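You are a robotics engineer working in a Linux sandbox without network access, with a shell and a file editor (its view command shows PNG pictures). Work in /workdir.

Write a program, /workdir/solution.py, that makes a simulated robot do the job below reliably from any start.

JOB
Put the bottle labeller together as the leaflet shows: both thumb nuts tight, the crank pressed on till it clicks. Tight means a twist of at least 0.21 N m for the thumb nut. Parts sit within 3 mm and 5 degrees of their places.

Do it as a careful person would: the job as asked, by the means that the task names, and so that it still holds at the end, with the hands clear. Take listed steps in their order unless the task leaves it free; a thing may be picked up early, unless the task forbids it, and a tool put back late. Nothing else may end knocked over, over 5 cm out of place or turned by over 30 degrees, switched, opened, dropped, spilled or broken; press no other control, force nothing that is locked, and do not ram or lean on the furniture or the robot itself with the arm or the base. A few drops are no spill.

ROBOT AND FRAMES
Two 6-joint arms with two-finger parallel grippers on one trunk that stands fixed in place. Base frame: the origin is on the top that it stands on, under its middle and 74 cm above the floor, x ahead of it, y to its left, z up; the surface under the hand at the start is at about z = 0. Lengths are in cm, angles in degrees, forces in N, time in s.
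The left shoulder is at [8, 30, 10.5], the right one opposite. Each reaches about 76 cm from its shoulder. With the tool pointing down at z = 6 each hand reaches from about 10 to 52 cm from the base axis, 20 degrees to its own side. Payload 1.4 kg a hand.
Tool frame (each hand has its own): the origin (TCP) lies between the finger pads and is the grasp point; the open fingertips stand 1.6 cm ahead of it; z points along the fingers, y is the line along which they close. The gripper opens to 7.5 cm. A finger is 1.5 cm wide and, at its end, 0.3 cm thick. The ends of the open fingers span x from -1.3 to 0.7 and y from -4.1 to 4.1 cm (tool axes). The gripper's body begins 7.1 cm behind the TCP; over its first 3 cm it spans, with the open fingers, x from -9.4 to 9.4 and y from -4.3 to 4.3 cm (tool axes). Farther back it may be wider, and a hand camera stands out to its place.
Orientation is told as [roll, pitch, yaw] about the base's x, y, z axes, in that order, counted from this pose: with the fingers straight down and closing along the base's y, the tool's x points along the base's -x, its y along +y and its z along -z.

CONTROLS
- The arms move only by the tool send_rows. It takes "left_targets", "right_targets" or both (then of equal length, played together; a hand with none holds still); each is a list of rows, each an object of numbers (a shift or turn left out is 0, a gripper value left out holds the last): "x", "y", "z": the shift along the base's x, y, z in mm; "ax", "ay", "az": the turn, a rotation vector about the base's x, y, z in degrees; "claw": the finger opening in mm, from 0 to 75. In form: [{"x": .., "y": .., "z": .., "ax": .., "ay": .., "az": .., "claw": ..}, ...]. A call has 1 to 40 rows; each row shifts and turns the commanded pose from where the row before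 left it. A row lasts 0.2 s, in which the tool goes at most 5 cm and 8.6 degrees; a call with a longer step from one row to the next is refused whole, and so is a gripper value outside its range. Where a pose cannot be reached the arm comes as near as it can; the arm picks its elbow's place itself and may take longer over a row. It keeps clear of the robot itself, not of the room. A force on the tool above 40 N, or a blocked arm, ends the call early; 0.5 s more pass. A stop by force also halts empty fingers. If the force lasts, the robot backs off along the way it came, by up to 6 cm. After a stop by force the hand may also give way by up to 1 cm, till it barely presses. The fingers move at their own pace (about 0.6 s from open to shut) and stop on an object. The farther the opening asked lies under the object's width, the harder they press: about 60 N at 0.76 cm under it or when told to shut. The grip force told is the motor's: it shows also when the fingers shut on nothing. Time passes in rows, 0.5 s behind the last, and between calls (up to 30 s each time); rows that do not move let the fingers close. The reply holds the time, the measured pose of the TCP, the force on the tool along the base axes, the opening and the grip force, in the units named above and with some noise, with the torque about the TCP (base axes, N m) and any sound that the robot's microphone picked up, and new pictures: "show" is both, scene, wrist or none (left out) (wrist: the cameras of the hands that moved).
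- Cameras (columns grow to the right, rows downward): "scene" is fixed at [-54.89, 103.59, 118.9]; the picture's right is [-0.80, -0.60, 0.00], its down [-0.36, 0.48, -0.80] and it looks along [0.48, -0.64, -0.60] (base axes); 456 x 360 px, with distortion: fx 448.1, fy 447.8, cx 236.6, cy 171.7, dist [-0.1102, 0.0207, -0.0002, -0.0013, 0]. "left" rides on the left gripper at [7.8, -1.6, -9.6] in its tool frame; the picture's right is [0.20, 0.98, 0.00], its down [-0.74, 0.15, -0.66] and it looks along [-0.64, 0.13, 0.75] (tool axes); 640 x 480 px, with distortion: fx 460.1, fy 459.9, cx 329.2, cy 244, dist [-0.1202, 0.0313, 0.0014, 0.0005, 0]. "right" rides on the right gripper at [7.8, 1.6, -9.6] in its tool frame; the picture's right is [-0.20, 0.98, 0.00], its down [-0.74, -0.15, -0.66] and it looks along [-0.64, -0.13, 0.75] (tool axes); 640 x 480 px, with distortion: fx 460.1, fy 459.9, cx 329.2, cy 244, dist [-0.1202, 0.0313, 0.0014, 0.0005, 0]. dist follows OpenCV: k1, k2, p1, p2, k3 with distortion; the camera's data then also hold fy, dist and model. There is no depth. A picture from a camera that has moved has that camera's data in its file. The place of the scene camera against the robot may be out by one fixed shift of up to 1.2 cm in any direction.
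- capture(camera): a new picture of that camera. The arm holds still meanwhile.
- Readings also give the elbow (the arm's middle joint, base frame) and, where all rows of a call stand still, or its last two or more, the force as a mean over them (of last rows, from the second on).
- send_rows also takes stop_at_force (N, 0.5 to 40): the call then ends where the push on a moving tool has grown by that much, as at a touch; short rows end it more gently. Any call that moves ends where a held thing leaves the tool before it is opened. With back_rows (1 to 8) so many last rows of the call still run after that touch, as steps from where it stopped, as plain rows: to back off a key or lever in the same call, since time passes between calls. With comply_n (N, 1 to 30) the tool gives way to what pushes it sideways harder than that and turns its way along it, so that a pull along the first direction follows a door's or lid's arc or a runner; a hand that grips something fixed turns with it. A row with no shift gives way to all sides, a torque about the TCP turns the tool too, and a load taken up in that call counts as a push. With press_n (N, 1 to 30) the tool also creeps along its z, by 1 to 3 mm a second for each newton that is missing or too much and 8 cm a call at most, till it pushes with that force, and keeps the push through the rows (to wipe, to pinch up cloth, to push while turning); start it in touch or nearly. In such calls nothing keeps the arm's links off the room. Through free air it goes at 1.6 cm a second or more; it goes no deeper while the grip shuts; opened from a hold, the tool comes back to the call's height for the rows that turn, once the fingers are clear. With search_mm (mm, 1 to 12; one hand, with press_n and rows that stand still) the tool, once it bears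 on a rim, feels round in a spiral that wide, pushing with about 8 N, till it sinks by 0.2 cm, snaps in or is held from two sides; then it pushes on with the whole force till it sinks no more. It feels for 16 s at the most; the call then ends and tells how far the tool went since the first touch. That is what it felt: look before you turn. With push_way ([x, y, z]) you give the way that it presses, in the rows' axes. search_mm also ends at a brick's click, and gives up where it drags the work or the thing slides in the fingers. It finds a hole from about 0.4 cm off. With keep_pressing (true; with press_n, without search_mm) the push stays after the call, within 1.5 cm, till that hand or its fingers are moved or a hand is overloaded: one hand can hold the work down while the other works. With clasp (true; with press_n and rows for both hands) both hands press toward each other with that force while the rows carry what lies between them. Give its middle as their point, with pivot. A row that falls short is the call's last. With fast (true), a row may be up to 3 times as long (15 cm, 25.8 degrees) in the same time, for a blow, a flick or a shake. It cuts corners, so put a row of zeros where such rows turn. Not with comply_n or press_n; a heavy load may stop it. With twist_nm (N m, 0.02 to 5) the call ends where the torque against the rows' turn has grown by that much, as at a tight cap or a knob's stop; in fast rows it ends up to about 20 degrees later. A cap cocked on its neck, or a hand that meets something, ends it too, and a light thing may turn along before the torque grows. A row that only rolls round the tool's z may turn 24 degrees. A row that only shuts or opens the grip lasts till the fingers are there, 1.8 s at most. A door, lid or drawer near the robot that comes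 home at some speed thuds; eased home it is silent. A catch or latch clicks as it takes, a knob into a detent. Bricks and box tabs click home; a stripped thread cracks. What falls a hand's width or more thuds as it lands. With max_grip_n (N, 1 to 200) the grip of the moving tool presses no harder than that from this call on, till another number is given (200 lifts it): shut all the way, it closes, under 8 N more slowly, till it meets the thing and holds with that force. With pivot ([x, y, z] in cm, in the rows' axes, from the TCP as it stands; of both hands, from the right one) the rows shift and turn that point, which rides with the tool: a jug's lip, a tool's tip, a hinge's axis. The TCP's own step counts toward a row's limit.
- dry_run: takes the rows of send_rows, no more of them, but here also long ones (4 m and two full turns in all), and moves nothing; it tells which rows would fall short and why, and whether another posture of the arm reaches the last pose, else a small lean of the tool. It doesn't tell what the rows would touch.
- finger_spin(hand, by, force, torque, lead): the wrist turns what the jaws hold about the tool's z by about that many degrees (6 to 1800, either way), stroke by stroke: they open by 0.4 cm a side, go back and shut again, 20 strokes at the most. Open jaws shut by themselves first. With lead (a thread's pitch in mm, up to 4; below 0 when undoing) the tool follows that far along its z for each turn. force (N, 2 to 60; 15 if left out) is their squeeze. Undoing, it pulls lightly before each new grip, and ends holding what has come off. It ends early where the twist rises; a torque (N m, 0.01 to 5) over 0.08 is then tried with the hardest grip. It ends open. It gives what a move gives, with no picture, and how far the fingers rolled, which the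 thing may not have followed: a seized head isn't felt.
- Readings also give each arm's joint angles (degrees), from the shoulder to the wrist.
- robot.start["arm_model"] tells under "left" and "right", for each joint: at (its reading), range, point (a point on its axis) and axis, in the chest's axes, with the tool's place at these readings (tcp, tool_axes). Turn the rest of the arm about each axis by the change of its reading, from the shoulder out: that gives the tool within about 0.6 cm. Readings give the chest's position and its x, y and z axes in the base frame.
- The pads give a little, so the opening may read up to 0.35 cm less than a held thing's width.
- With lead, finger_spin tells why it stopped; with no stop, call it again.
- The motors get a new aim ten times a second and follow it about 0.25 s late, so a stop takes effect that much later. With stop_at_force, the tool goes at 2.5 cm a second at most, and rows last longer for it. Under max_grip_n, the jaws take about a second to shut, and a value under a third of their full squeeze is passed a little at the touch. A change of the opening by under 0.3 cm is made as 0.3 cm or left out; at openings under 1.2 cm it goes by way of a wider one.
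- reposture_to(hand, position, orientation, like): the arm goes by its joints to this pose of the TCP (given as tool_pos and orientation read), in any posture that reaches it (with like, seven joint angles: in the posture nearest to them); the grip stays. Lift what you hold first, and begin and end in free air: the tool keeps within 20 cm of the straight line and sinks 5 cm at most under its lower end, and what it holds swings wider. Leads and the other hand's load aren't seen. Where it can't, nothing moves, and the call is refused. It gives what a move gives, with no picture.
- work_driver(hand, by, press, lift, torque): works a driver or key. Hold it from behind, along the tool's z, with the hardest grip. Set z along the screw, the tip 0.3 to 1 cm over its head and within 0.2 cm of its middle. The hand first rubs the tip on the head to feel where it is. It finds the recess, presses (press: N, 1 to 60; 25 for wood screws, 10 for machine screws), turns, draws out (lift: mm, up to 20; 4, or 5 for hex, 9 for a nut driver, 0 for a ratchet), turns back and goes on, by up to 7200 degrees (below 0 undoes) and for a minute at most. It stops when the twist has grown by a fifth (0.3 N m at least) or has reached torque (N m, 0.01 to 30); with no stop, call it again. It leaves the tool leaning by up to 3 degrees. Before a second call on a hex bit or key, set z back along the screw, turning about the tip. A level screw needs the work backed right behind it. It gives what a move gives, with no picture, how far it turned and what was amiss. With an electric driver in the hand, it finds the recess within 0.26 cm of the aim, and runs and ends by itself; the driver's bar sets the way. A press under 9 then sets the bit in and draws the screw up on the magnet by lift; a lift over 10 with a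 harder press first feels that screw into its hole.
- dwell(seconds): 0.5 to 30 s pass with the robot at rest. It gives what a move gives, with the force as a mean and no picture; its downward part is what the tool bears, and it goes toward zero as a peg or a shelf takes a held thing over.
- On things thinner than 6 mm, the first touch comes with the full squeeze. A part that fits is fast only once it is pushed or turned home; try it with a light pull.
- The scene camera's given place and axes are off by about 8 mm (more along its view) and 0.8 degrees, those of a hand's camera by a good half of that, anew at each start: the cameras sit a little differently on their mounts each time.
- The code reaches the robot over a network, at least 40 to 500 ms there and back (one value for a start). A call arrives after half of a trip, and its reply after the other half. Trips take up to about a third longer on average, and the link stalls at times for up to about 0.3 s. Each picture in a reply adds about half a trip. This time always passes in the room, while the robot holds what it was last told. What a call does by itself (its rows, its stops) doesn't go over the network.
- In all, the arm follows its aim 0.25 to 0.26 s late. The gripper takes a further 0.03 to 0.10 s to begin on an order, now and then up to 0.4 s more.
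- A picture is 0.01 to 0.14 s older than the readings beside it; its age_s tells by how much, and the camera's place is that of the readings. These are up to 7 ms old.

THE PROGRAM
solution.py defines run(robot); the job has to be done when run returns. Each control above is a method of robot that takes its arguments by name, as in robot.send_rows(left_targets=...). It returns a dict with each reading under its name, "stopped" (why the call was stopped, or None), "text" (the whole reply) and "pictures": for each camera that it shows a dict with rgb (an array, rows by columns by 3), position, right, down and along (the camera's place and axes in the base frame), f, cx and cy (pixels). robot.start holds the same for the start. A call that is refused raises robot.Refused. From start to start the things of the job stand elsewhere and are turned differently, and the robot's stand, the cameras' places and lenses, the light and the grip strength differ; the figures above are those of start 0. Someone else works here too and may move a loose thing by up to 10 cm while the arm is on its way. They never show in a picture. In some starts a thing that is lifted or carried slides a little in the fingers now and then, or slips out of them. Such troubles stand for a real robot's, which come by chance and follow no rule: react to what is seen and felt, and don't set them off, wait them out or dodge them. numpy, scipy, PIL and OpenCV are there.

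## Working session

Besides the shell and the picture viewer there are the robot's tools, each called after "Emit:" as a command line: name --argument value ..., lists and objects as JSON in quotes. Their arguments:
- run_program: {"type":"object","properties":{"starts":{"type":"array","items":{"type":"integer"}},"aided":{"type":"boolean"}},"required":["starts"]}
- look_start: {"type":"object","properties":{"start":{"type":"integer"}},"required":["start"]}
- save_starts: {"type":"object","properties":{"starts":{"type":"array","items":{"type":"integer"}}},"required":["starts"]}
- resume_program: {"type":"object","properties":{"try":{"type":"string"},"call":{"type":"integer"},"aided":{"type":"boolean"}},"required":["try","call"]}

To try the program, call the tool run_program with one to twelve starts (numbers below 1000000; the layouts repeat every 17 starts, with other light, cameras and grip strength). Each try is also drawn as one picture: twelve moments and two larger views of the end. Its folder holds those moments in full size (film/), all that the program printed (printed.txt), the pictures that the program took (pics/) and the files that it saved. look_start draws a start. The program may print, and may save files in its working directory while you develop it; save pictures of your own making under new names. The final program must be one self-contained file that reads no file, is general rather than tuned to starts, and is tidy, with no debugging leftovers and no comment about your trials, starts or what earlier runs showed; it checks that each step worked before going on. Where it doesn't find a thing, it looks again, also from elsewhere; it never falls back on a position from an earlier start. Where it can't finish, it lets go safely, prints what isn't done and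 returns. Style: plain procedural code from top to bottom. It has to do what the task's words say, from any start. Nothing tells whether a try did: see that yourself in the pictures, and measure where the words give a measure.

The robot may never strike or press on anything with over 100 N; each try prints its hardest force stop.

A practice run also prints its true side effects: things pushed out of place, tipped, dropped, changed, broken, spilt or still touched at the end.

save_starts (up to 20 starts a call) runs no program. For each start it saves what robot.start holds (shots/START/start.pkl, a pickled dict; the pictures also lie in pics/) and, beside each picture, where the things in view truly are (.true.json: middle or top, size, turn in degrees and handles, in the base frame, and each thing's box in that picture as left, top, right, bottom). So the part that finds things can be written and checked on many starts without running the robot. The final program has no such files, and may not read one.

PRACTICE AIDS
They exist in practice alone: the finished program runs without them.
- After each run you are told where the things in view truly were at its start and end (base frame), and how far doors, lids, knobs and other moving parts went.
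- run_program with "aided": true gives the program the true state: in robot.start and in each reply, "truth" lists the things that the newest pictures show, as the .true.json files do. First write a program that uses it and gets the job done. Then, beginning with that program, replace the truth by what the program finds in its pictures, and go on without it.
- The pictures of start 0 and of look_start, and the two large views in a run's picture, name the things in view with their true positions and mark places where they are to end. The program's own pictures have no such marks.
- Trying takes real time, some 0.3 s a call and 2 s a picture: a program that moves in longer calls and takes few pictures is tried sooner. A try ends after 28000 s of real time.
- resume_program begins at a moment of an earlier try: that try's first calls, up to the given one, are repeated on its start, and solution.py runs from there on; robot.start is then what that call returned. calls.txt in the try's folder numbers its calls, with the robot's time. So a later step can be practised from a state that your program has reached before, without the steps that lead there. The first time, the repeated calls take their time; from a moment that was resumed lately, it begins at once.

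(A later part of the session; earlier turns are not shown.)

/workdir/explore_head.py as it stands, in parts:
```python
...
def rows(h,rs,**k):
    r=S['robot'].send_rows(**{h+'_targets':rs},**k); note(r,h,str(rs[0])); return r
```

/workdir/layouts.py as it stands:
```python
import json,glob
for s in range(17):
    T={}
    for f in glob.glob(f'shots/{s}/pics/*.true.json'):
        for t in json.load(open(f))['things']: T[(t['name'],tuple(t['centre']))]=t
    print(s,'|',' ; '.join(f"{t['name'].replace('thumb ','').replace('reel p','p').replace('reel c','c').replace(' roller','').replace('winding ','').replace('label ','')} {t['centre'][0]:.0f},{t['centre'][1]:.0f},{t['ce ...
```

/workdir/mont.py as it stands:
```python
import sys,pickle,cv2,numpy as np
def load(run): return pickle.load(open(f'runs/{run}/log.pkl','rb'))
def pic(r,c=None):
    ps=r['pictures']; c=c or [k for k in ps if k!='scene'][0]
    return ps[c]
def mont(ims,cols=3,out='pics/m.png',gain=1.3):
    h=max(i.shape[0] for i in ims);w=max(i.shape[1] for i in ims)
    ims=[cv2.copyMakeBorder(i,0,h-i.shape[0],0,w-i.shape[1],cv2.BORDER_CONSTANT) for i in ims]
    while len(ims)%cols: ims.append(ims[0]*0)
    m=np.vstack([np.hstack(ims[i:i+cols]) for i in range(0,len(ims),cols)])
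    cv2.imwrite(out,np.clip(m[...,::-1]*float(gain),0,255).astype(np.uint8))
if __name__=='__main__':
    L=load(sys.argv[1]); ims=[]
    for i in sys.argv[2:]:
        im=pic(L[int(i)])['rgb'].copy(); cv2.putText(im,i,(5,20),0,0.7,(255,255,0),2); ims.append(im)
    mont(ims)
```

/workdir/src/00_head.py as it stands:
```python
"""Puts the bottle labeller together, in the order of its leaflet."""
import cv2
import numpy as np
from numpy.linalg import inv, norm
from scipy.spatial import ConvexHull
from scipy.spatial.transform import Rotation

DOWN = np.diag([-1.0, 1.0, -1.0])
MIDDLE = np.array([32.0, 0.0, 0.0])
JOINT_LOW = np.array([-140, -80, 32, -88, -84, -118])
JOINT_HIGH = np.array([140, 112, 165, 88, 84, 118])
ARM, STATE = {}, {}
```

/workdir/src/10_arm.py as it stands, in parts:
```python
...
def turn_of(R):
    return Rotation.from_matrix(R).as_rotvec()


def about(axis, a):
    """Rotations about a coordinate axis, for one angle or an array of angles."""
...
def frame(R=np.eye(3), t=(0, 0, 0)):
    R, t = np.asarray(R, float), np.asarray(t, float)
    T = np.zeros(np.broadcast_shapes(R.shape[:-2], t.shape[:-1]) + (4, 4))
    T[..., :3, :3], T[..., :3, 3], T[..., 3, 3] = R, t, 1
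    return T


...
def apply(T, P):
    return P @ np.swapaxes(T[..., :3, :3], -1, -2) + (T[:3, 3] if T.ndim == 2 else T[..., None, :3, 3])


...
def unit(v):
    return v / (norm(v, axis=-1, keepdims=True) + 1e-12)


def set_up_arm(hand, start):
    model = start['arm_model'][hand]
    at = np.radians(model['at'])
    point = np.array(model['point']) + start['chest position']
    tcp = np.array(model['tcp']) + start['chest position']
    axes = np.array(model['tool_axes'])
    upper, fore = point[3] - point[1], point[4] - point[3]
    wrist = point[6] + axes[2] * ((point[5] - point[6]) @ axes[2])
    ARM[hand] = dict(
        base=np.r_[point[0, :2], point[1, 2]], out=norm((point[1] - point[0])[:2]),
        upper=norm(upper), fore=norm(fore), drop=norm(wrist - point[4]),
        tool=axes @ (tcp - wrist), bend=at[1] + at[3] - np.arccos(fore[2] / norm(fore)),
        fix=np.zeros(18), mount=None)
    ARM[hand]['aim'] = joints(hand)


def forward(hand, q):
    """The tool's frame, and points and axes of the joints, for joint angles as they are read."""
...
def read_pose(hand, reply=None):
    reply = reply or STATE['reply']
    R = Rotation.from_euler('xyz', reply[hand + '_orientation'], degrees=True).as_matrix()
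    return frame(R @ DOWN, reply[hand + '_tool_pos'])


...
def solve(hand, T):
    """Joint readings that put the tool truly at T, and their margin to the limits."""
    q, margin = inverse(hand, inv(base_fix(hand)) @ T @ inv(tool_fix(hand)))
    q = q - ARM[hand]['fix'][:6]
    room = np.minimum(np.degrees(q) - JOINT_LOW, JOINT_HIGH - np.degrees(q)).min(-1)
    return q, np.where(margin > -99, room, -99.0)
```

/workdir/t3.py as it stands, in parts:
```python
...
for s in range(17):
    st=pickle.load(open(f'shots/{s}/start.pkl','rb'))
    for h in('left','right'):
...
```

View /workdir/pics/m.png

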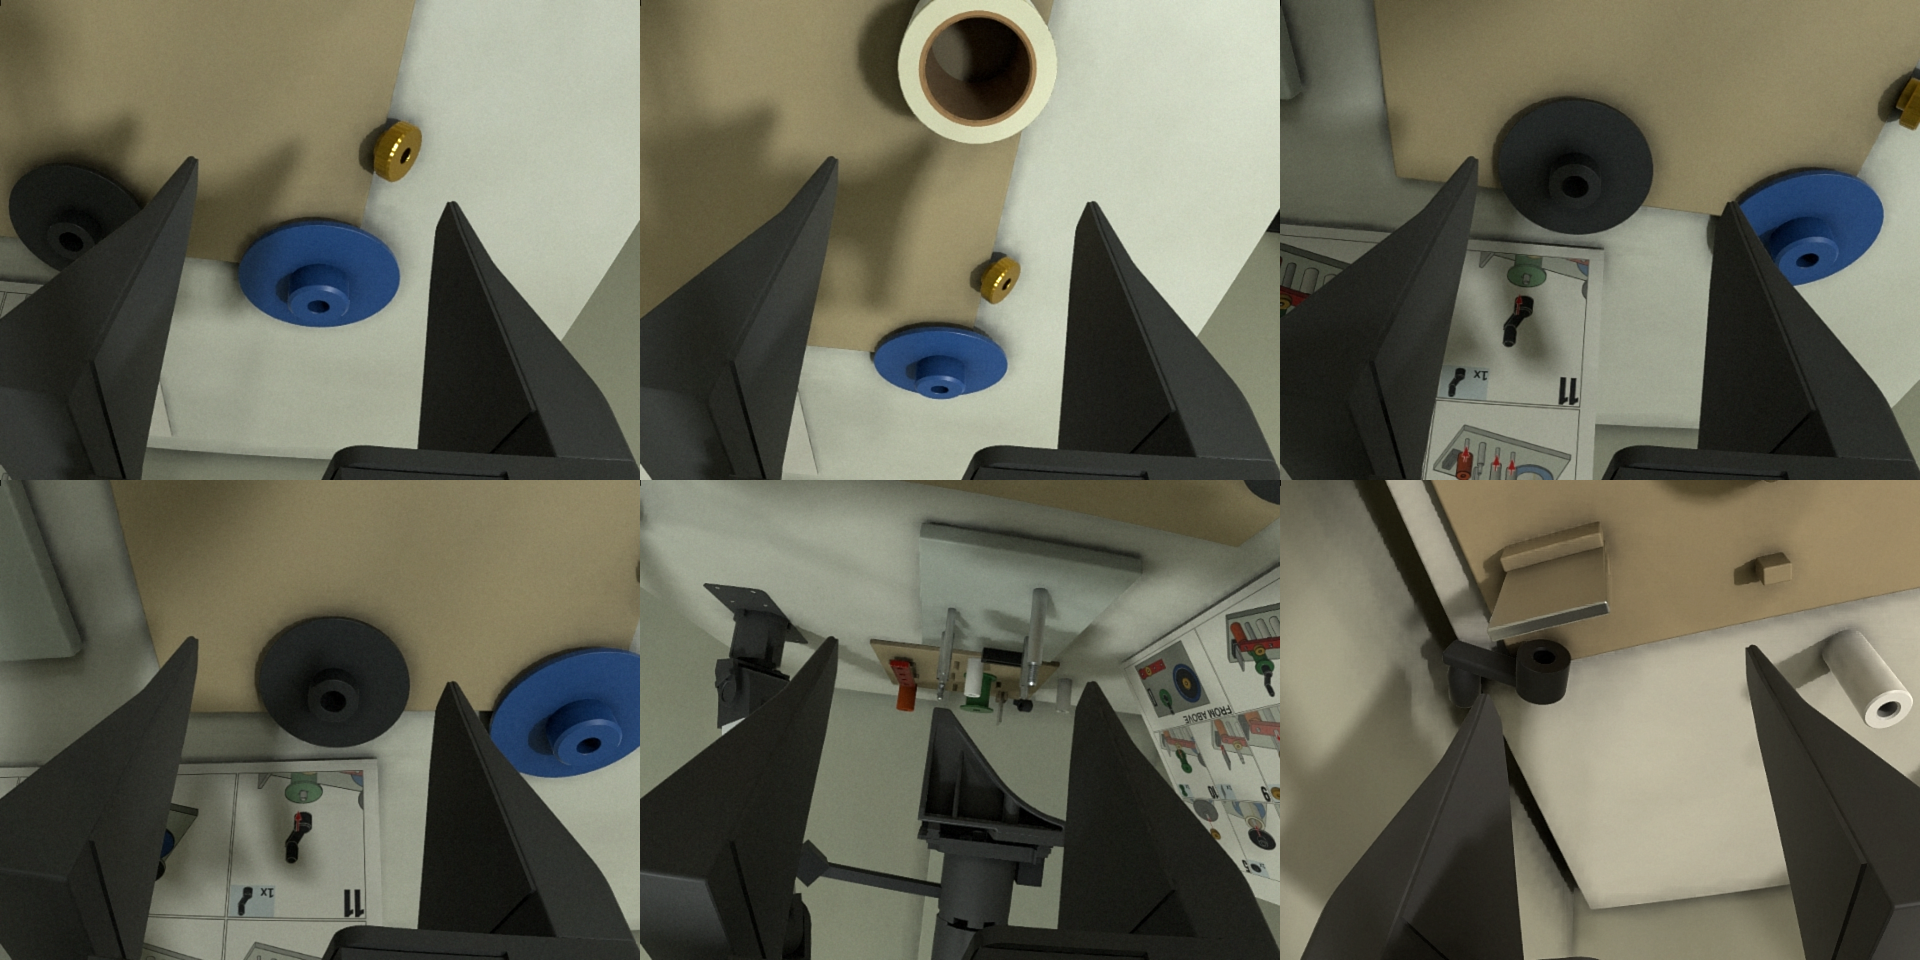

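```bash
cd /workdir; python3 - <<'E'
from mont import *
ims=[]
for s in range(17):
    d=pickle.load(open(f'shots/{s}/start.pkl','rb'))
    im=cv2.resize(d['pictures']['scene']['rgb'],(342,270),interpolation=cv2.INTER_AREA); cv2.putText(im,str(s),(5,20),0,0.7,(255,255,0),2); ims.append(im)
mont(ims,6,gain=1.3)
ims=[]
for s in range(17):
    d=pickle.load(open(f'shots/{s}/start.pkl','rb'))
    im=cv2.resize(d['pictures']['right']['rgb'],(320,240),interpolation=cv2.INTER_AREA); cv2.putText(im,str(s),(5,20),0,0.7,(255,255,0),2); ims.append(im)
mont(ims,6,'pics/m2.png',gain=1.0)
E
```

```text
(no output)
```

View /workdir/pics/m.png

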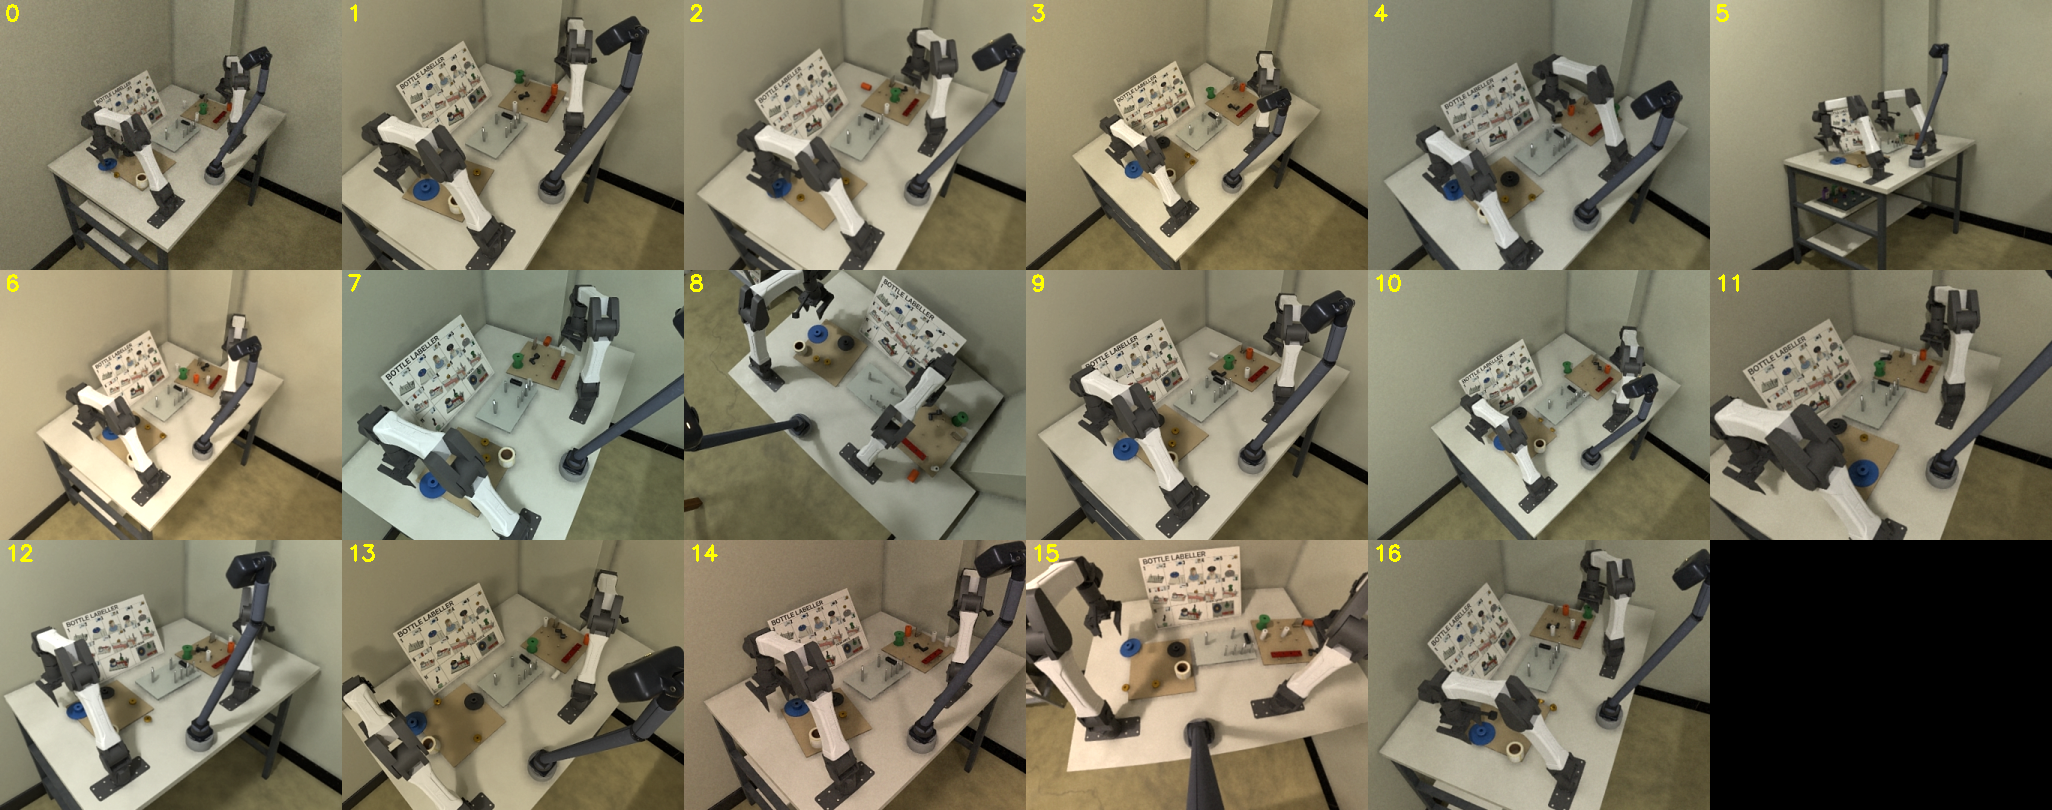

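View /workdir/pics/m2.png

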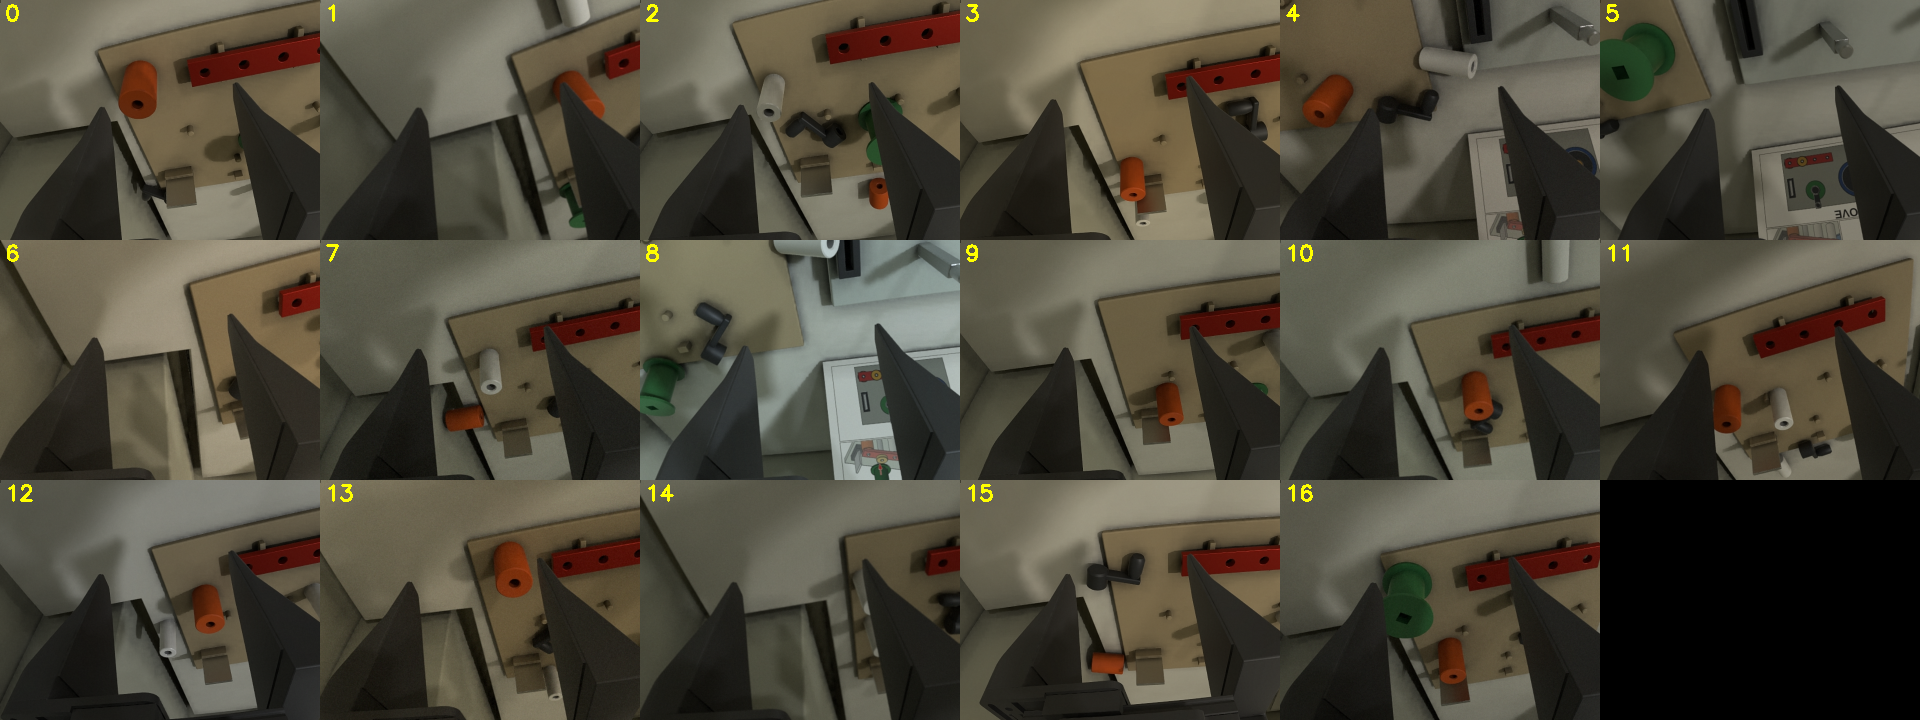

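```bash
cd /workdir; python3 - <<'E'
from mont import *
ims=[]
for s in (8,7,3,15):
    p=pickle.load(open(f'shots/{s}/start.pkl','rb'))['pictures']['scene']
    S=2; im=cv2.resize(p['rgb'],None,fx=S,fy=S,interpolation=cv2.INTER_CUBIC)
    R=np.array([p['right'],p['down'],p['along']]); K=np.array([[p['f'],0,p['cx']],[0,p['fy'],p['cy']],[0,0,1]])
    def pr(P): return (cv2.projectPoints((np.array(P,float)-p['position'])@R.T,np.zeros(3),np.zeros(3),K,p['dist'])[0][:,0]+.5)*S
    for x in range(0,81,10):
        for y in range(-100,-49,10):
            u=pr([(x,y,0)])[0]; cv2.circle(im,(int(u[0]),int(u[1])),2,(255,0,255),-1)
            if x%20==0 and y%20==0: cv2.putText(im,f'{x},{y}',(int(u[0]),int(u[1])),0,.4,(255,255,0),1)
    ims.append(im)
mont(ims,2,gain=1.4)
E
```

```text
(no output)
```

View /workdir/pics/m.png

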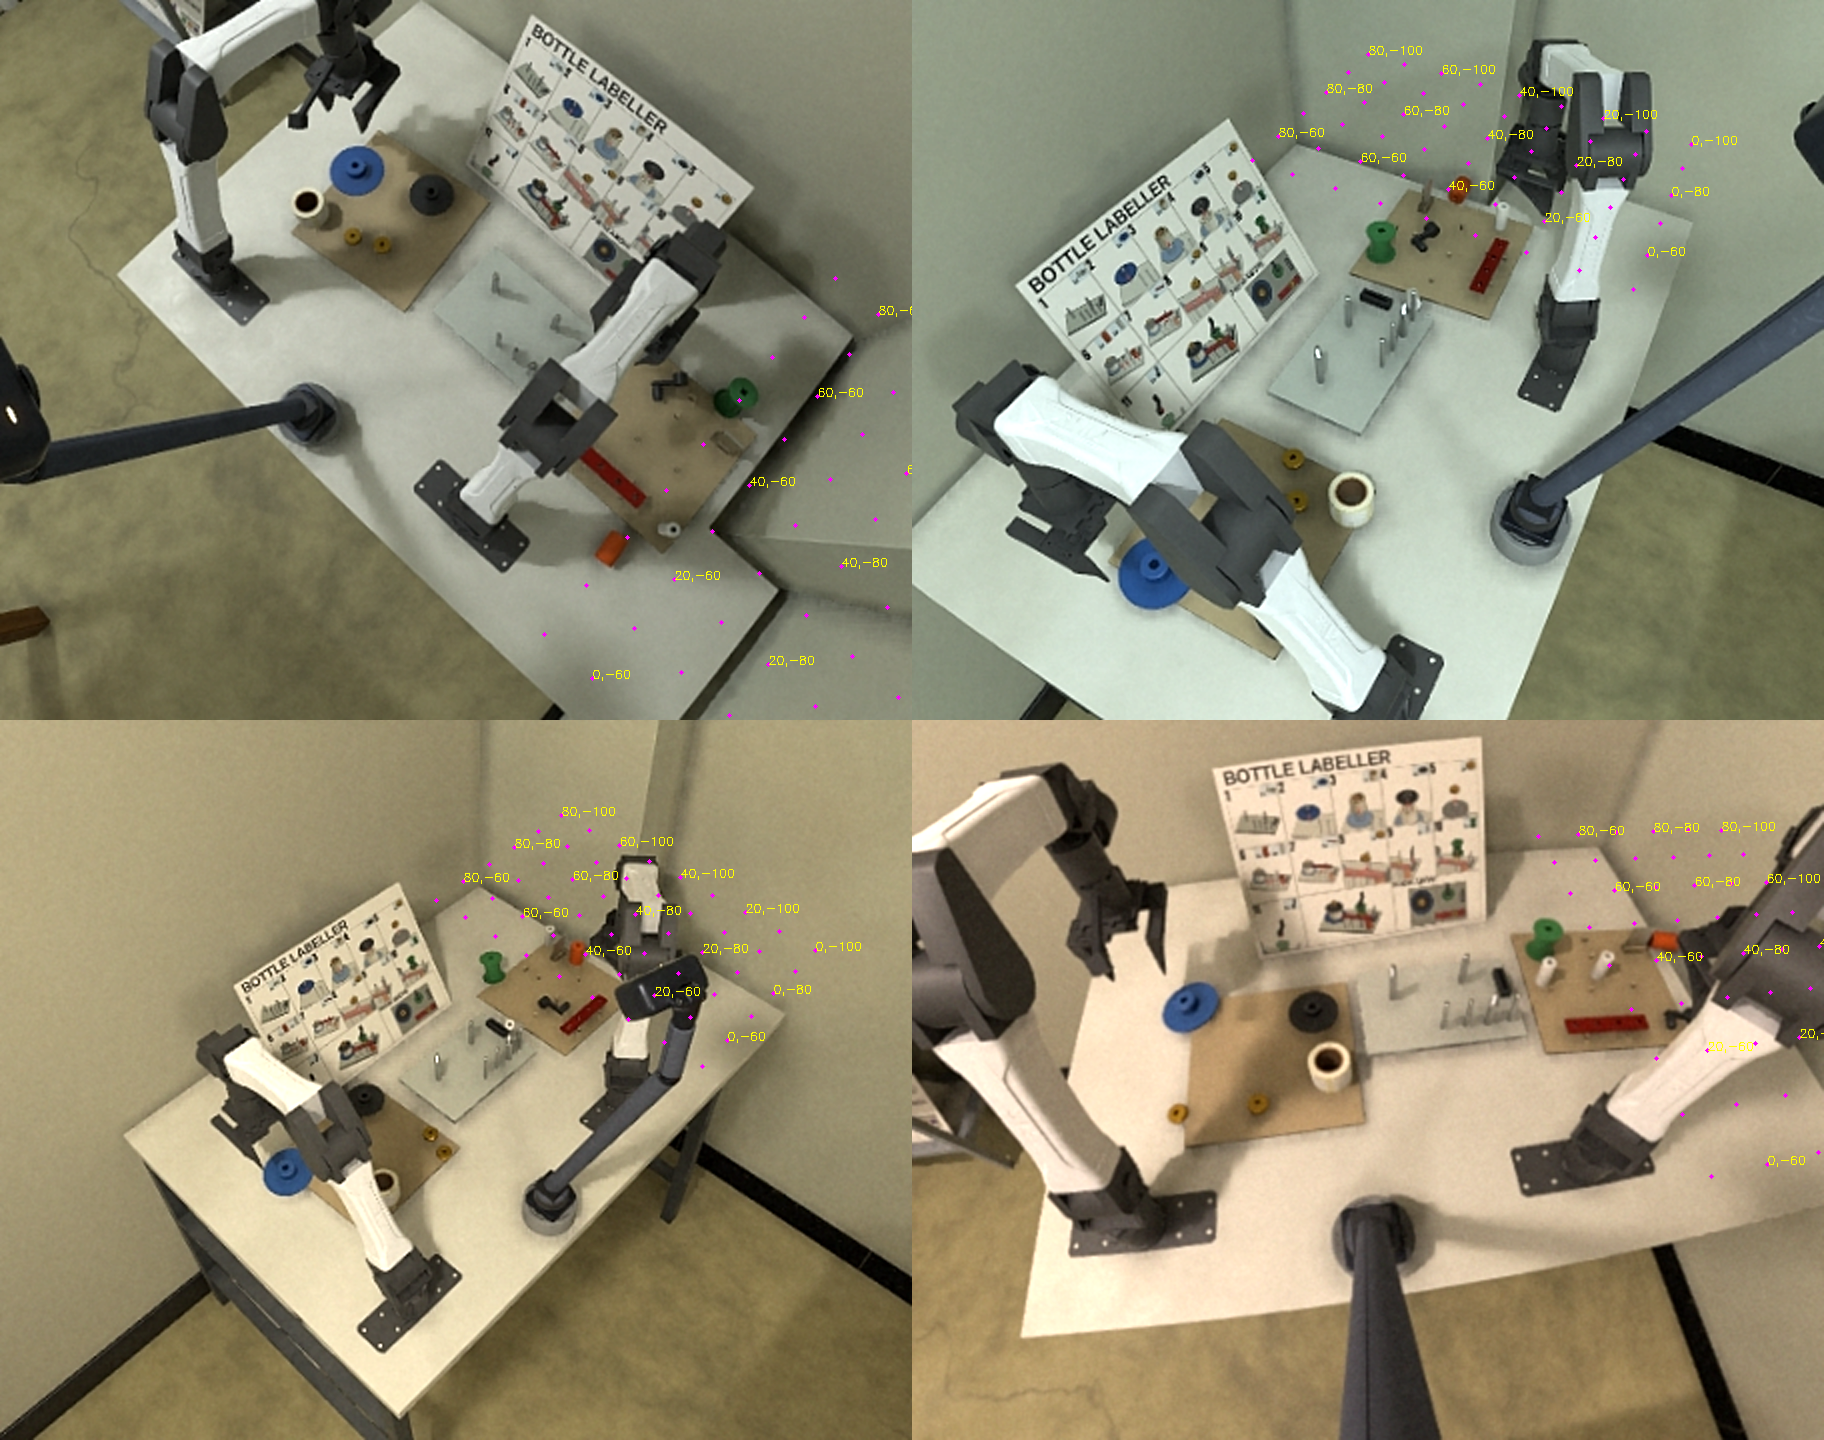

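```bash
cd /workdir
cat > src/20_shapes.py <<'E'

# ---------------------------------------------------------------- shapes
# A shape is made of upright cylinders (x, y, r, z0, z1) and boxes (x0, x1, y0, y1, z0, z1).
# Rings (x, y, r, z) and slots (x0, x1, y0, y1, z) are the rims of its holes.

def bore(r, height, x=0.0, y=0.0):
    return [(x, y, r, 0), (x, y, r, height)]


SHAPES = {
    'deck': dict(
        box=[(-8, 8, -12.6, 12.6, 0, 1.0), (-0.64, 4.7, -11.88, -10.14, 1.0, 2.45), (3.07, 4.03, -4.98, -4.02, 1.0, 6.5)],
        cyl=[(-5, 0.4, 0.39, 1.0, 7.35), (-5, -3.2, 0.39, 1.0, 7.35), (-5, -10.4, 0.39, 1.0, 7.35),
             (-5, -6.8, 0.69, 1.0, 6.3), (-5, -6.8, 0.39, 6.3, 8.45), (1.8, 7.2, 0.59, 1.0, 7.65),
             (1.8, 7.2, 0.39, 7.65, 9.45), (3.55, -4.5, 0.44, 6.5, 7.65)],
        slot=[(-0.04, 4.1, -11.32, -10.7, 2.45)]),
    'left board': dict(box=[(-12.8, 12.8, -12.8, 12.8, 0, 0.8)]),
    'right board': dict(box=[(-12.8, 12.8, -12.8, 12.8, 0, 0.8)]),
    'leaflet': dict(box=[(0, 32.4, -21, 21, -0.4, 0)]),
    'reel plate': dict(cyl=[(0, 0, 5, 0, 0.4), (0, 0, 1.8, 0.4, 2.2)], ring=bore(0.65, 2.2)),
    'label reel': dict(cyl=[(0, 0, 2.9, 0, 4.5)], ring=bore(1.9, 4.5) + bore(2.1, 4.5)),
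    'reel cover': dict(cyl=[(0, 0, 4, 0, 0.4), (0, 0, 1.2, 0.4, 2.2)], ring=bore(0.65, 2.2)),
    'thumb nut': dict(cyl=[(0, 0, 1.0, 0, 0.5), (0, 0, 1.5, 0.5, 1.4)], ring=bore(0.42, 1.4)),
    'guide roller': dict(cyl=[(0, 0, 1.1, 0, 5)], ring=bore(0.48, 5)),
    'press roller': dict(cyl=[(0, 0, 1.6, 0, 5)], ring=bore(0.48, 5)),
    'bridge bar': dict(box=[(-1.3, 1.3, -6.8, 6.8, 0, 0.8)],
                       ring=[r for y in (-5.4, -1.8, 1.8, 5.4) for r in bore(0.5, 0.8, y=y)]),
    'peel plate': dict(box=[(-2, 2, -0.25, 0.25, 0, 5.6)]),
    'winding spool': dict(cyl=[(0, 0, 2.6, 0, 0.4), (0, 0, 1.6, 0.4, 5), (0, 0, 2.6, 5, 5.4)],
                          slot=[(-0.55, 0.55, -0.55, 0.55, z) for z in (0, 5.4)]),
    'crank': dict(cyl=[(0, 0, 1.2, 0, 2), (4, 0, 0.8, 2, 4.5)], box=[(0, 4.4, -0.6, 0.6, 1.4, 2)],
                  ring=[(0, 0, 0.48, 0)]),
}
E
cat > explore2.py <<'E'
import pickle
def send(h,path,rest=0,claw=None,**k):
    T=forward(h,np.array([ARM[h]['aim']]+list(path)))[0]; rows=[]
    for a,b in zip(T[:-1],T[1:]):
        rows.append(dict(zip(('x','y','z','ax','ay','az'),map(float,np.r_[(b-a)[:3,3]*10,np.degrees(turn_of(b[:3,:3]@a[:3,:3].T))]))))
    if claw is not None: rows[0]['claw']=claw
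    rows+=[{}]*rest
    for i in range(0,len(rows),40):
        STATE['reply']=STATE['robot'].send_rows(**{h+'_targets':rows[i:i+40]},**k)
        if STATE['reply']['stopped']: print('stopped',STATE['reply']['stopped'])
    ARM[h]['aim']=np.array(path[-1])
def line(q0,q):
    n=int(max(2,np.abs(np.degrees(q-q0)).max()/3+2)); s=np.arange(1,n+1)/n; s=s*s*(3-2*s); return q0+s[:,None]*(q-q0)
HP=np.array([(0,4,1.6),(0,-4,1.6),(-9.4,6,-6),(-9.4,-6,-6),(10,4,-8),(10,-4,-8),(0,7,-7),(0,-7,-7),(-9,6,-14),(-9,-6,-14),(1,6,-22),(1,-6,-22),(-9,6,-26),(-9,-6,-26)])
def safe(h,q):
    P=apply(forward(h,q)[0],HP); x,y,z=P[...,0],P[...,1],P[...,2]
    floor=np.where((y>-35)&(y<0)&(x>24),11.5,8.5)
    return np.minimum.reduce([z-floor,np.where(y>-36,46+.65*z-x,9),np.maximum(y+58,26-x),y+68,x-8]).min(-1)
def glide(h,q,claw=None):
    q0=ARM[h]['aim']
    for up in (0,5,10,15,20,30):
        u=np.radians([0,-up,0,0,0,0]); path=np.vstack([line(q0,q0+u),line(q0+u,q+u),line(q+u,q)]) if up else line(q0,q)
        if safe(h,path).min()>min(-.5,safe(h,q0)-.5): break
    send(h,path,1,claw)
LOG=[]
def snap(h,tag):
    r=STATE['robot'].capture(camera=h); STATE['reply']=r; r['tag']=tag; r['hand']=h; LOG.append(r); return r
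def mount0(h,r):
    p=r['pictures'][h]; return inv(read_pose(h,r))@frame(np.array([p['right'],p['down'],p['along']]).T,p['position'])
def views_of(h,p,n,rng,dist=(15,24)):
    M=mount0(h,STATE['robot'].start); N=3000
    R=about(2,rng.uniform(-np.pi,np.pi,N))@about(0,rng.uniform(-.9,.9,N))@about(1,rng.uniform(-.6,1.0,N))@DOWN
    d=rng.uniform(*dist,N); c=apply(M,unit(np.array([0,-.17,1]))*d[:,None])
    T=frame(R,p-(R@c[...,None])[...,0]); q,m=solve(h,T); ok=(m>4)&(safe(h,q)>0)
    q,T,d=q[ok],T[ok],d[ok]; e=unit((T@M)[:,:3,3]-p); k=e[:,2]>.5; q,e,d=q[k],e[k],d[k]; out=[]; c=-d*.03
    if not len(q): return []
    nov=np.full(len(q),.8)
    for i in range(n):
        j=(nov+c).argmax(); out.append(q[j]); nov=np.minimum(nov,norm(e-e[j],axis=1))
    return sorted(out,key=lambda q:q[5])
def run(robot):
    STATE['robot']=robot; STATE['reply']=robot.start; rng=np.random.default_rng(0); LOG.append(robot.start)
    for h in('right','left'): set_up_arm(h,robot.start)
    park=dict(right=np.radians([-25,-15,85,80,0,0]),left=np.radians([25,-15,85,80,0,0]))
    for h in park: glide(h,park[h],75); snap(h,'park')
    seen={}
    def note(r):
        for t in r.get('truth',[]): seen[(t['name'],round(t['centre'][0]/2),round(t['centre'][1]/2))]=t
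    note(robot.start)
    for h,pts in(('right',[(34,-15,3),(34,-25,3),(24,-36,1),(44,-36,1),(34,-45,1),(24,-54,1),(44,-54,1),(52,-22,3)]),('left',[(34,-8,3),(24,4,1),(44,4,1),(34,14,1),(24,24,1),(44,24,1),(52,10,3)])):
        for p in pts:
            for q in views_of(h,np.array(p,float),2,rng,(26,34)): glide(h,q); note(snap(h,'survey'))
        for t in list(seen.values()):
            c=np.array(t['centre'])
            if t['name'] in('leaflet','parts board','labeller deck') or c[2]<0 or (c[1]>-15)!=(h=='left'): continue
            for q in views_of(h,c,6 if t['name'] in('crank','thumb nut') else 4,rng): glide(h,q); snap(h,t['name'])['of']=t
        glide(h,park[h])
    if robot.start['time_s']==0:
        glide('left',solve('left',frame(about(2,-1.3)@about(1,-.85)@DOWN,(14,12,21)))[0])
        for w in (75,20):
            for yaw in(-40,0,45,90,135,170):
                q,m=solve('right',frame(about(2,np.radians(yaw))@DOWN,(20,-13,12))); print(yaw,m)
                glide('right',q,w); snap('left','gripper')
    pickle.dump(LOG,open('log.pkl','wb'))
E
cat src/00_head.py src/10_arm.py explore2.py > solution.py
cat > fake.py <<'E'
import sys,pickle,numpy as np
ns={}; exec(open('solution.py').read(),ns)
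from scipy.spatial.transform import Rotation as Ro
class R:
    def __init__(s): s.start=pickle.load(open('shots/3/start.pkl','rb')); s.r=dict(s.start); s.n=0
    def send_rows(s,**k):
        for h in('left','right'):
            for row in k.get(h+'_targets',[]):
                s.n+=1
                d=np.array([row.get(a,0) for a in 'xyz']); a=np.array([row.get(a,0) for a in('ax','ay','az')])
                assert np.linalg.norm(d)<=50 and np.linalg.norm(a)<=8.6,(d,a)
                s.r[h+'_tool_pos']=np.array(s.r[h+'_tool_pos'])+d/10
                s.r[h+'_orientation']=(Ro.from_rotvec(a,degrees=True)*Ro.from_euler('xyz',s.r[h+'_orientation'],degrees=True)).as_euler('xyz',degrees=True)
        return dict(s.r)
    def capture(s,camera): return {**s.r,'pictures':{}}
r=R(); ns['run'](r); print(r.n,len(ns['LOG']))
E
cd /tmp && cp /workdir/solution.py . && ln -sfn /workdir/shots shots && python3 /workdir/fake.py
```

```text
-40 12.736077276380215
0 13.539032233103327
45 13.713830170991884
90 13.624764441272532
135 12.91561764252208
170 9.446552225975424
-40 12.736077276380215
0 13.539032233103327
45 13.713830170991884
90 13.624764441272532
135 12.91561764252208
170 9.446552225975424
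1945 45
```

Emit:
run_program --starts '[14,9,8]' --aided true

```text
start 14: the program ran to its end; ended at 616 s after 241 calls; force stops 1, the hardest at 40 N; side effects: none; picture: runs/007_start14/film.png
truly, at the start (base frame, cm): reel plate middle [43.4, 20.3, 1.9], turned 79.0 degrees; label reel middle [24.7, 25.3, 3.1], turned 174.0 degrees; reel cover middle [36.5, 8.0, 1.9], turned -105.0 degrees; guide roller middle [26.9, -55.6, 3.3], turned -175.0 degrees; guide roller middle [33.8, -54.6, 3.3], turned 93.0 degrees; press roller middle [45.8, -49.6, 3.3], turned -24.0 degrees; bridge bar middle [25.6, -42.3, 2.0], turned -89.0 degrees; peel plate middle [42.3, -53.1, 3.6], turned -89.0 degrees; winding spool middle [44.4, -40.9, 3.5], turned -134.0 degrees; thumb nut middle [27.8, 11.0, 1.5], turned -129.0 degrees; thumb nut middle [48.5, 10.1, 0.7], turned 5.0 degrees; crank middle [34.0, -44.7, 1.8], turned 170.0 degrees; parts board middle [31.7, 16.5, 0.4], turned -105.0 degrees; parts board middle [34.7, -44.2, 1.1], turned -89.0 degrees; leaflet middle [61.3, -7.2, 13.3], turned -90.0 degrees
truly, at the end (base frame, cm): reel plate middle [43.4, 20.3, 1.9], turned 79.0 degrees; guide roller middle [26.9, -55.6, 3.3], turned -175.0 degrees; guide roller middle [33.8, -54.6, 3.3], turned 93.0 degrees; press roller middle [45.8, -49.6, 3.3], turned -24.0 degrees; bridge bar middle [25.6, -42.3, 2.0], turned -89.0 degrees; peel plate middle [42.3, -53.1, 3.6], turned -89.0 degrees; winding spool middle [44.4, -40.9, 3.5], turned -134.0 degrees; thumb nut middle [27.8, 11.0, 1.5], turned -129.0 degrees; thumb nut middle [48.5, 10.1, 0.7], turned 5.0 degrees; crank middle [34.0, -44.7, 1.8], turned 170.0 degrees; parts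 board middle [31.7, 16.5, 0.4], turned -105.0 degrees; labeller deck middle [34.5, -15.0, 4.8], turned -90.0 degrees
stopped stopped in row 29 (right hand): the force on the tool passed its limit at 40 N (the readings are from after the stop); the commanded pose is now the measured one
-40 12.760782475168895
0 13.562470035540215
45 13.736964374066929
90 13.649918175610978
135 12.948664996754815
170 9.486870529520374
-40 12.760782475168895
0 13.562470035540215
45 13.736964374066929
90 13.649918175610978
135 12.948664996754815
170 9.486870529520374

start 9: the program crashed; ended at 622 s after 170 calls; force stops 0; side effects: none; picture: runs/007_start9/film.png
truly, at the start (base frame, cm): reel plate middle [39.6, 26.2, 1.8], turned -129.0 degrees; label reel middle [21.5, 20.2, 3.1], turned 17.0 degrees; reel cover middle [41.2, 9.3, 1.9], turned -50.0 degrees; guide roller middle [29.3, -37.9, 3.3], turned -6.0 degrees; guide roller middle [51.0, -40.6, 1.1], turned -89.0 degrees; press roller middle [36.9, -50.7, 3.3], turned 127.0 degrees; bridge bar middle [25.5, -42.0, 2.0], turned -90.0 degrees; peel plate middle [42.0, -53.0, 3.6], turned -90.0 degrees; winding spool middle [40.3, -38.4, 3.5], turned 159.0 degrees; thumb nut middle [27.5, 13.2, 1.5], turned 90.0 degrees; thumb nut middle [30.9, 7.9, 1.5], turned -80.0 degrees; crank middle [40.5, -31.1, 1.4], turned -6.0 degrees; parts board middle [34.5, -44.0, 1.1], turned -90.0 degrees; parts board middle [33.4, 12.6, 0.4], turned -92.0 degrees; leaflet middle [58.4, 1.0, 13.3], turned -89.0 degrees; labeller deck middle [34.5, -15.0, 4.8], turned -90.0 degrees
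truly, at the end (base frame, cm): reel plate middle [39.6, 26.2, 1.8], turned -129.0 degrees; label reel middle [21.5, 20.2, 3.1], turned 17.0 degrees; guide roller middle [29.3, -37.9, 3.3], turned -6.0 degrees; guide roller middle [51.0, -40.6, 1.1], turned -89.0 degrees; press roller middle [36.9, -50.7, 3.3], turned 127.0 degrees; bridge bar middle [25.5, -42.0, 2.0], turned -90.0 degrees; peel plate middle [42.0, -53.0, 3.6], turned -90.0 degrees; winding spool middle [40.3, -38.4, 3.5], turned 159.0 degrees; thumb nut middle [27.5, 13.2, 1.5], turned 90.0 degrees; crank middle [40.5, -31.1, 1.4], turned -6.0 degrees; parts board middle [33.4, 12.6, 0.4], turned -92.0 degrees; parts board middle [34.5, -44.0, 1.1], turned -90.0 degrees; labeller deck middle [34.5, -15.0, 4.8], turned -90.0 degrees; leaflet middle [58.4, 1.0, 13.3], turned -89.0 degrees
Traceback (most recent call last):
  File "solution.py", line 208, in run
    for q in views_of(h,c,6 if t['name'] in('crank','thumb nut') else 4,rng): glide(h,q); snap(h,t['name'])['of']=t
                                                                              ~~~~~^^^^^
  File "solution.py", line 176, in glide
    send(h,path,1,claw)
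    ~~~~^^^^^^^^^^^^^^^
  File "solution.py", line 161, in send
    STATE['reply']=STATE['robot'].send_rows(**{h+'_targets':rows[i:i+40]},**k)
                   ~~~~~~~~~~~~~~~~~~~~~~~~^^^^^^^^^^^^^^^^^^^^^^^^^^^^^^^^^^^
Refused: row 5 steps farther than a row can; nothing moved

start 8: the program ran to its end; ended at 553 s after 239 calls; force stops 1, the hardest at 49 N; side effects: none; picture: runs/007_start8/film.png
truly, at the start (base frame, cm): reel plate middle [36.8, 26.1, 1.9], turned -74.0 degrees; label reel middle [25.6, 26.1, 3.1], turned 156.0 degrees; reel cover middle [42.2, 12.4, 1.9], turned -13.0 degrees; guide roller middle [35.8, -29.2, 2.4], turned 9.0 degrees; guide roller middle [25.0, -54.4, 3.3], turned 161.0 degrees; press roller middle [16.9, -49.8, 1.5], turned -84.0 degrees; bridge bar middle [25.5, -42.0, 2.0], turned -90.0 degrees; peel plate middle [42.0, -53.0, 3.6], turned -90.0 degrees; winding spool middle [48.6, -49.7, 3.3], turned 180.0 degrees; thumb nut middle [27.0, 17.1, 1.5], turned 99.0 degrees; thumb nut middle [29.3, 12.1, 1.5], turned 127.0 degrees; crank middle [43.3, -40.6, 1.8], turned 133.0 degrees; labeller deck middle [34.5, -15.0, 4.8], turned -90.0 degrees; parts board middle [34.5, 15.2, 0.4], turned -83.0 degrees; parts board middle [34.5, -44.0, 1.1], turned -90.0 degrees; leaflet middle [60.3, -8.6, 13.3], turned -91.0 degrees
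truly, at the end (base frame, cm): reel plate middle [36.8, 26.1, 1.9], turned -74.0 degrees; label reel middle [25.6, 26.1, 3.1], turned 156.0 degrees; reel cover middle [42.2, 12.4, 1.9], turned -13.0 degrees; guide roller middle [35.8, -29.2, 2.4], turned 9.0 degrees; press roller middle [16.9, -49.8, 1.5], turned -84.0 degrees; bridge bar middle [26.7, -41.7, 2.0], turned -90.0 degrees; peel plate middle [42.9, -53.2, 3.6], turned -91.0 degrees; winding spool middle [49.7, -50.0, 3.2], turned -180.0 degrees; thumb nut middle [27.0, 17.1, 1.5], turned 99.0 degrees; thumb nut middle [29.3, 12.1, 1.5], turned 127.0 degrees; crank middle [44.3, -40.8, 1.8], turned 132.0 degrees; parts board middle [35.6, -44.0, 1.1], turned -91.0 degrees; labeller deck middle [34.5, -15.0, 4.8], turned -90.0 degrees; parts board middle [34.5, 15.2, 0.4], turned -83.0 degrees
stopped stopped in row 16 (right hand): the force on the tool passed its limit at 49 N (the readings are from after the stop); the commanded pose is now the measured one
-40 12.791207276227496
0 13.585571345513202
45 13.756591518104258
90 13.669889092493477
135 12.969522978675684
170 9.392661370322472
-40 12.791207276227496
0 13.585571345513202
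45 13.756591518104258
90 13.669889092493477
135 12.969522978675684
170 9.392661370322472
```

```bash
cd /workdir; for r in 007_start14 007_start8; do grep -n -i -B2 -A1 "stop" runs/$r/calls.txt | cut -c1-420 | head -12; done; head -c 600 runs/007_start8/calls.txt; ls runs/007_start8 runs/007_start8/pics | head -20
```

```text
1 3.8 s send_rows
2 3.8 s capture
3 7.6 s send_rows
4 7.7 s capture
5 14.3 s send_rows
6 14.3 s capture
7 18.9 s send_rows
8 19.1 s capture
9 27.7 s send_rows
10 31.8 s send_rows
11 31.9 s capture
12 40.5 s send_rows
13 42.0 s send_rows
14 42.1 s capture
15 44.7 s send_rows
16 44.8 s capture
17 46.0 s send_rows
18 52.3 s send_rows
19 52.4 s capture
20 57.4 s send_rows
21 58.2 s send_rows
22 58.2 s capture
23 66.8 s send_rows
24 67.6 s send_rows
25 67.7 s capture
26 76.2 s send_rows
27 78.6 s send_rows
28 78.7 s capture
29 82.7 s send_rows
30 85.0 s send_rows
31 85.1 s capture
32 88.7 s send_roruns/007_start8:
calls.txt
film
film.png
log.pkl
pics
printed.txt
solution.py

runs/007_start8/pics:
000_left.json
000_left.png
000_right.json
000_right.png
000_scene.json
000_scene.png
002_right.json
002_right.png
005_left.json
005_left.png
```

```bash
cd /workdir; python3 - <<'E'
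from mont import *
L=load('007_start14'); G=[r for r in L if r.get('tag')=='gripper']
mont([cv2.resize(pic(r)['rgb'][::-1,::-1],None,fx=.75,fy=.75,interpolation=cv2.INTER_AREA) for r in G],4,gain=1.8)
E
```

```text
(no output)
```

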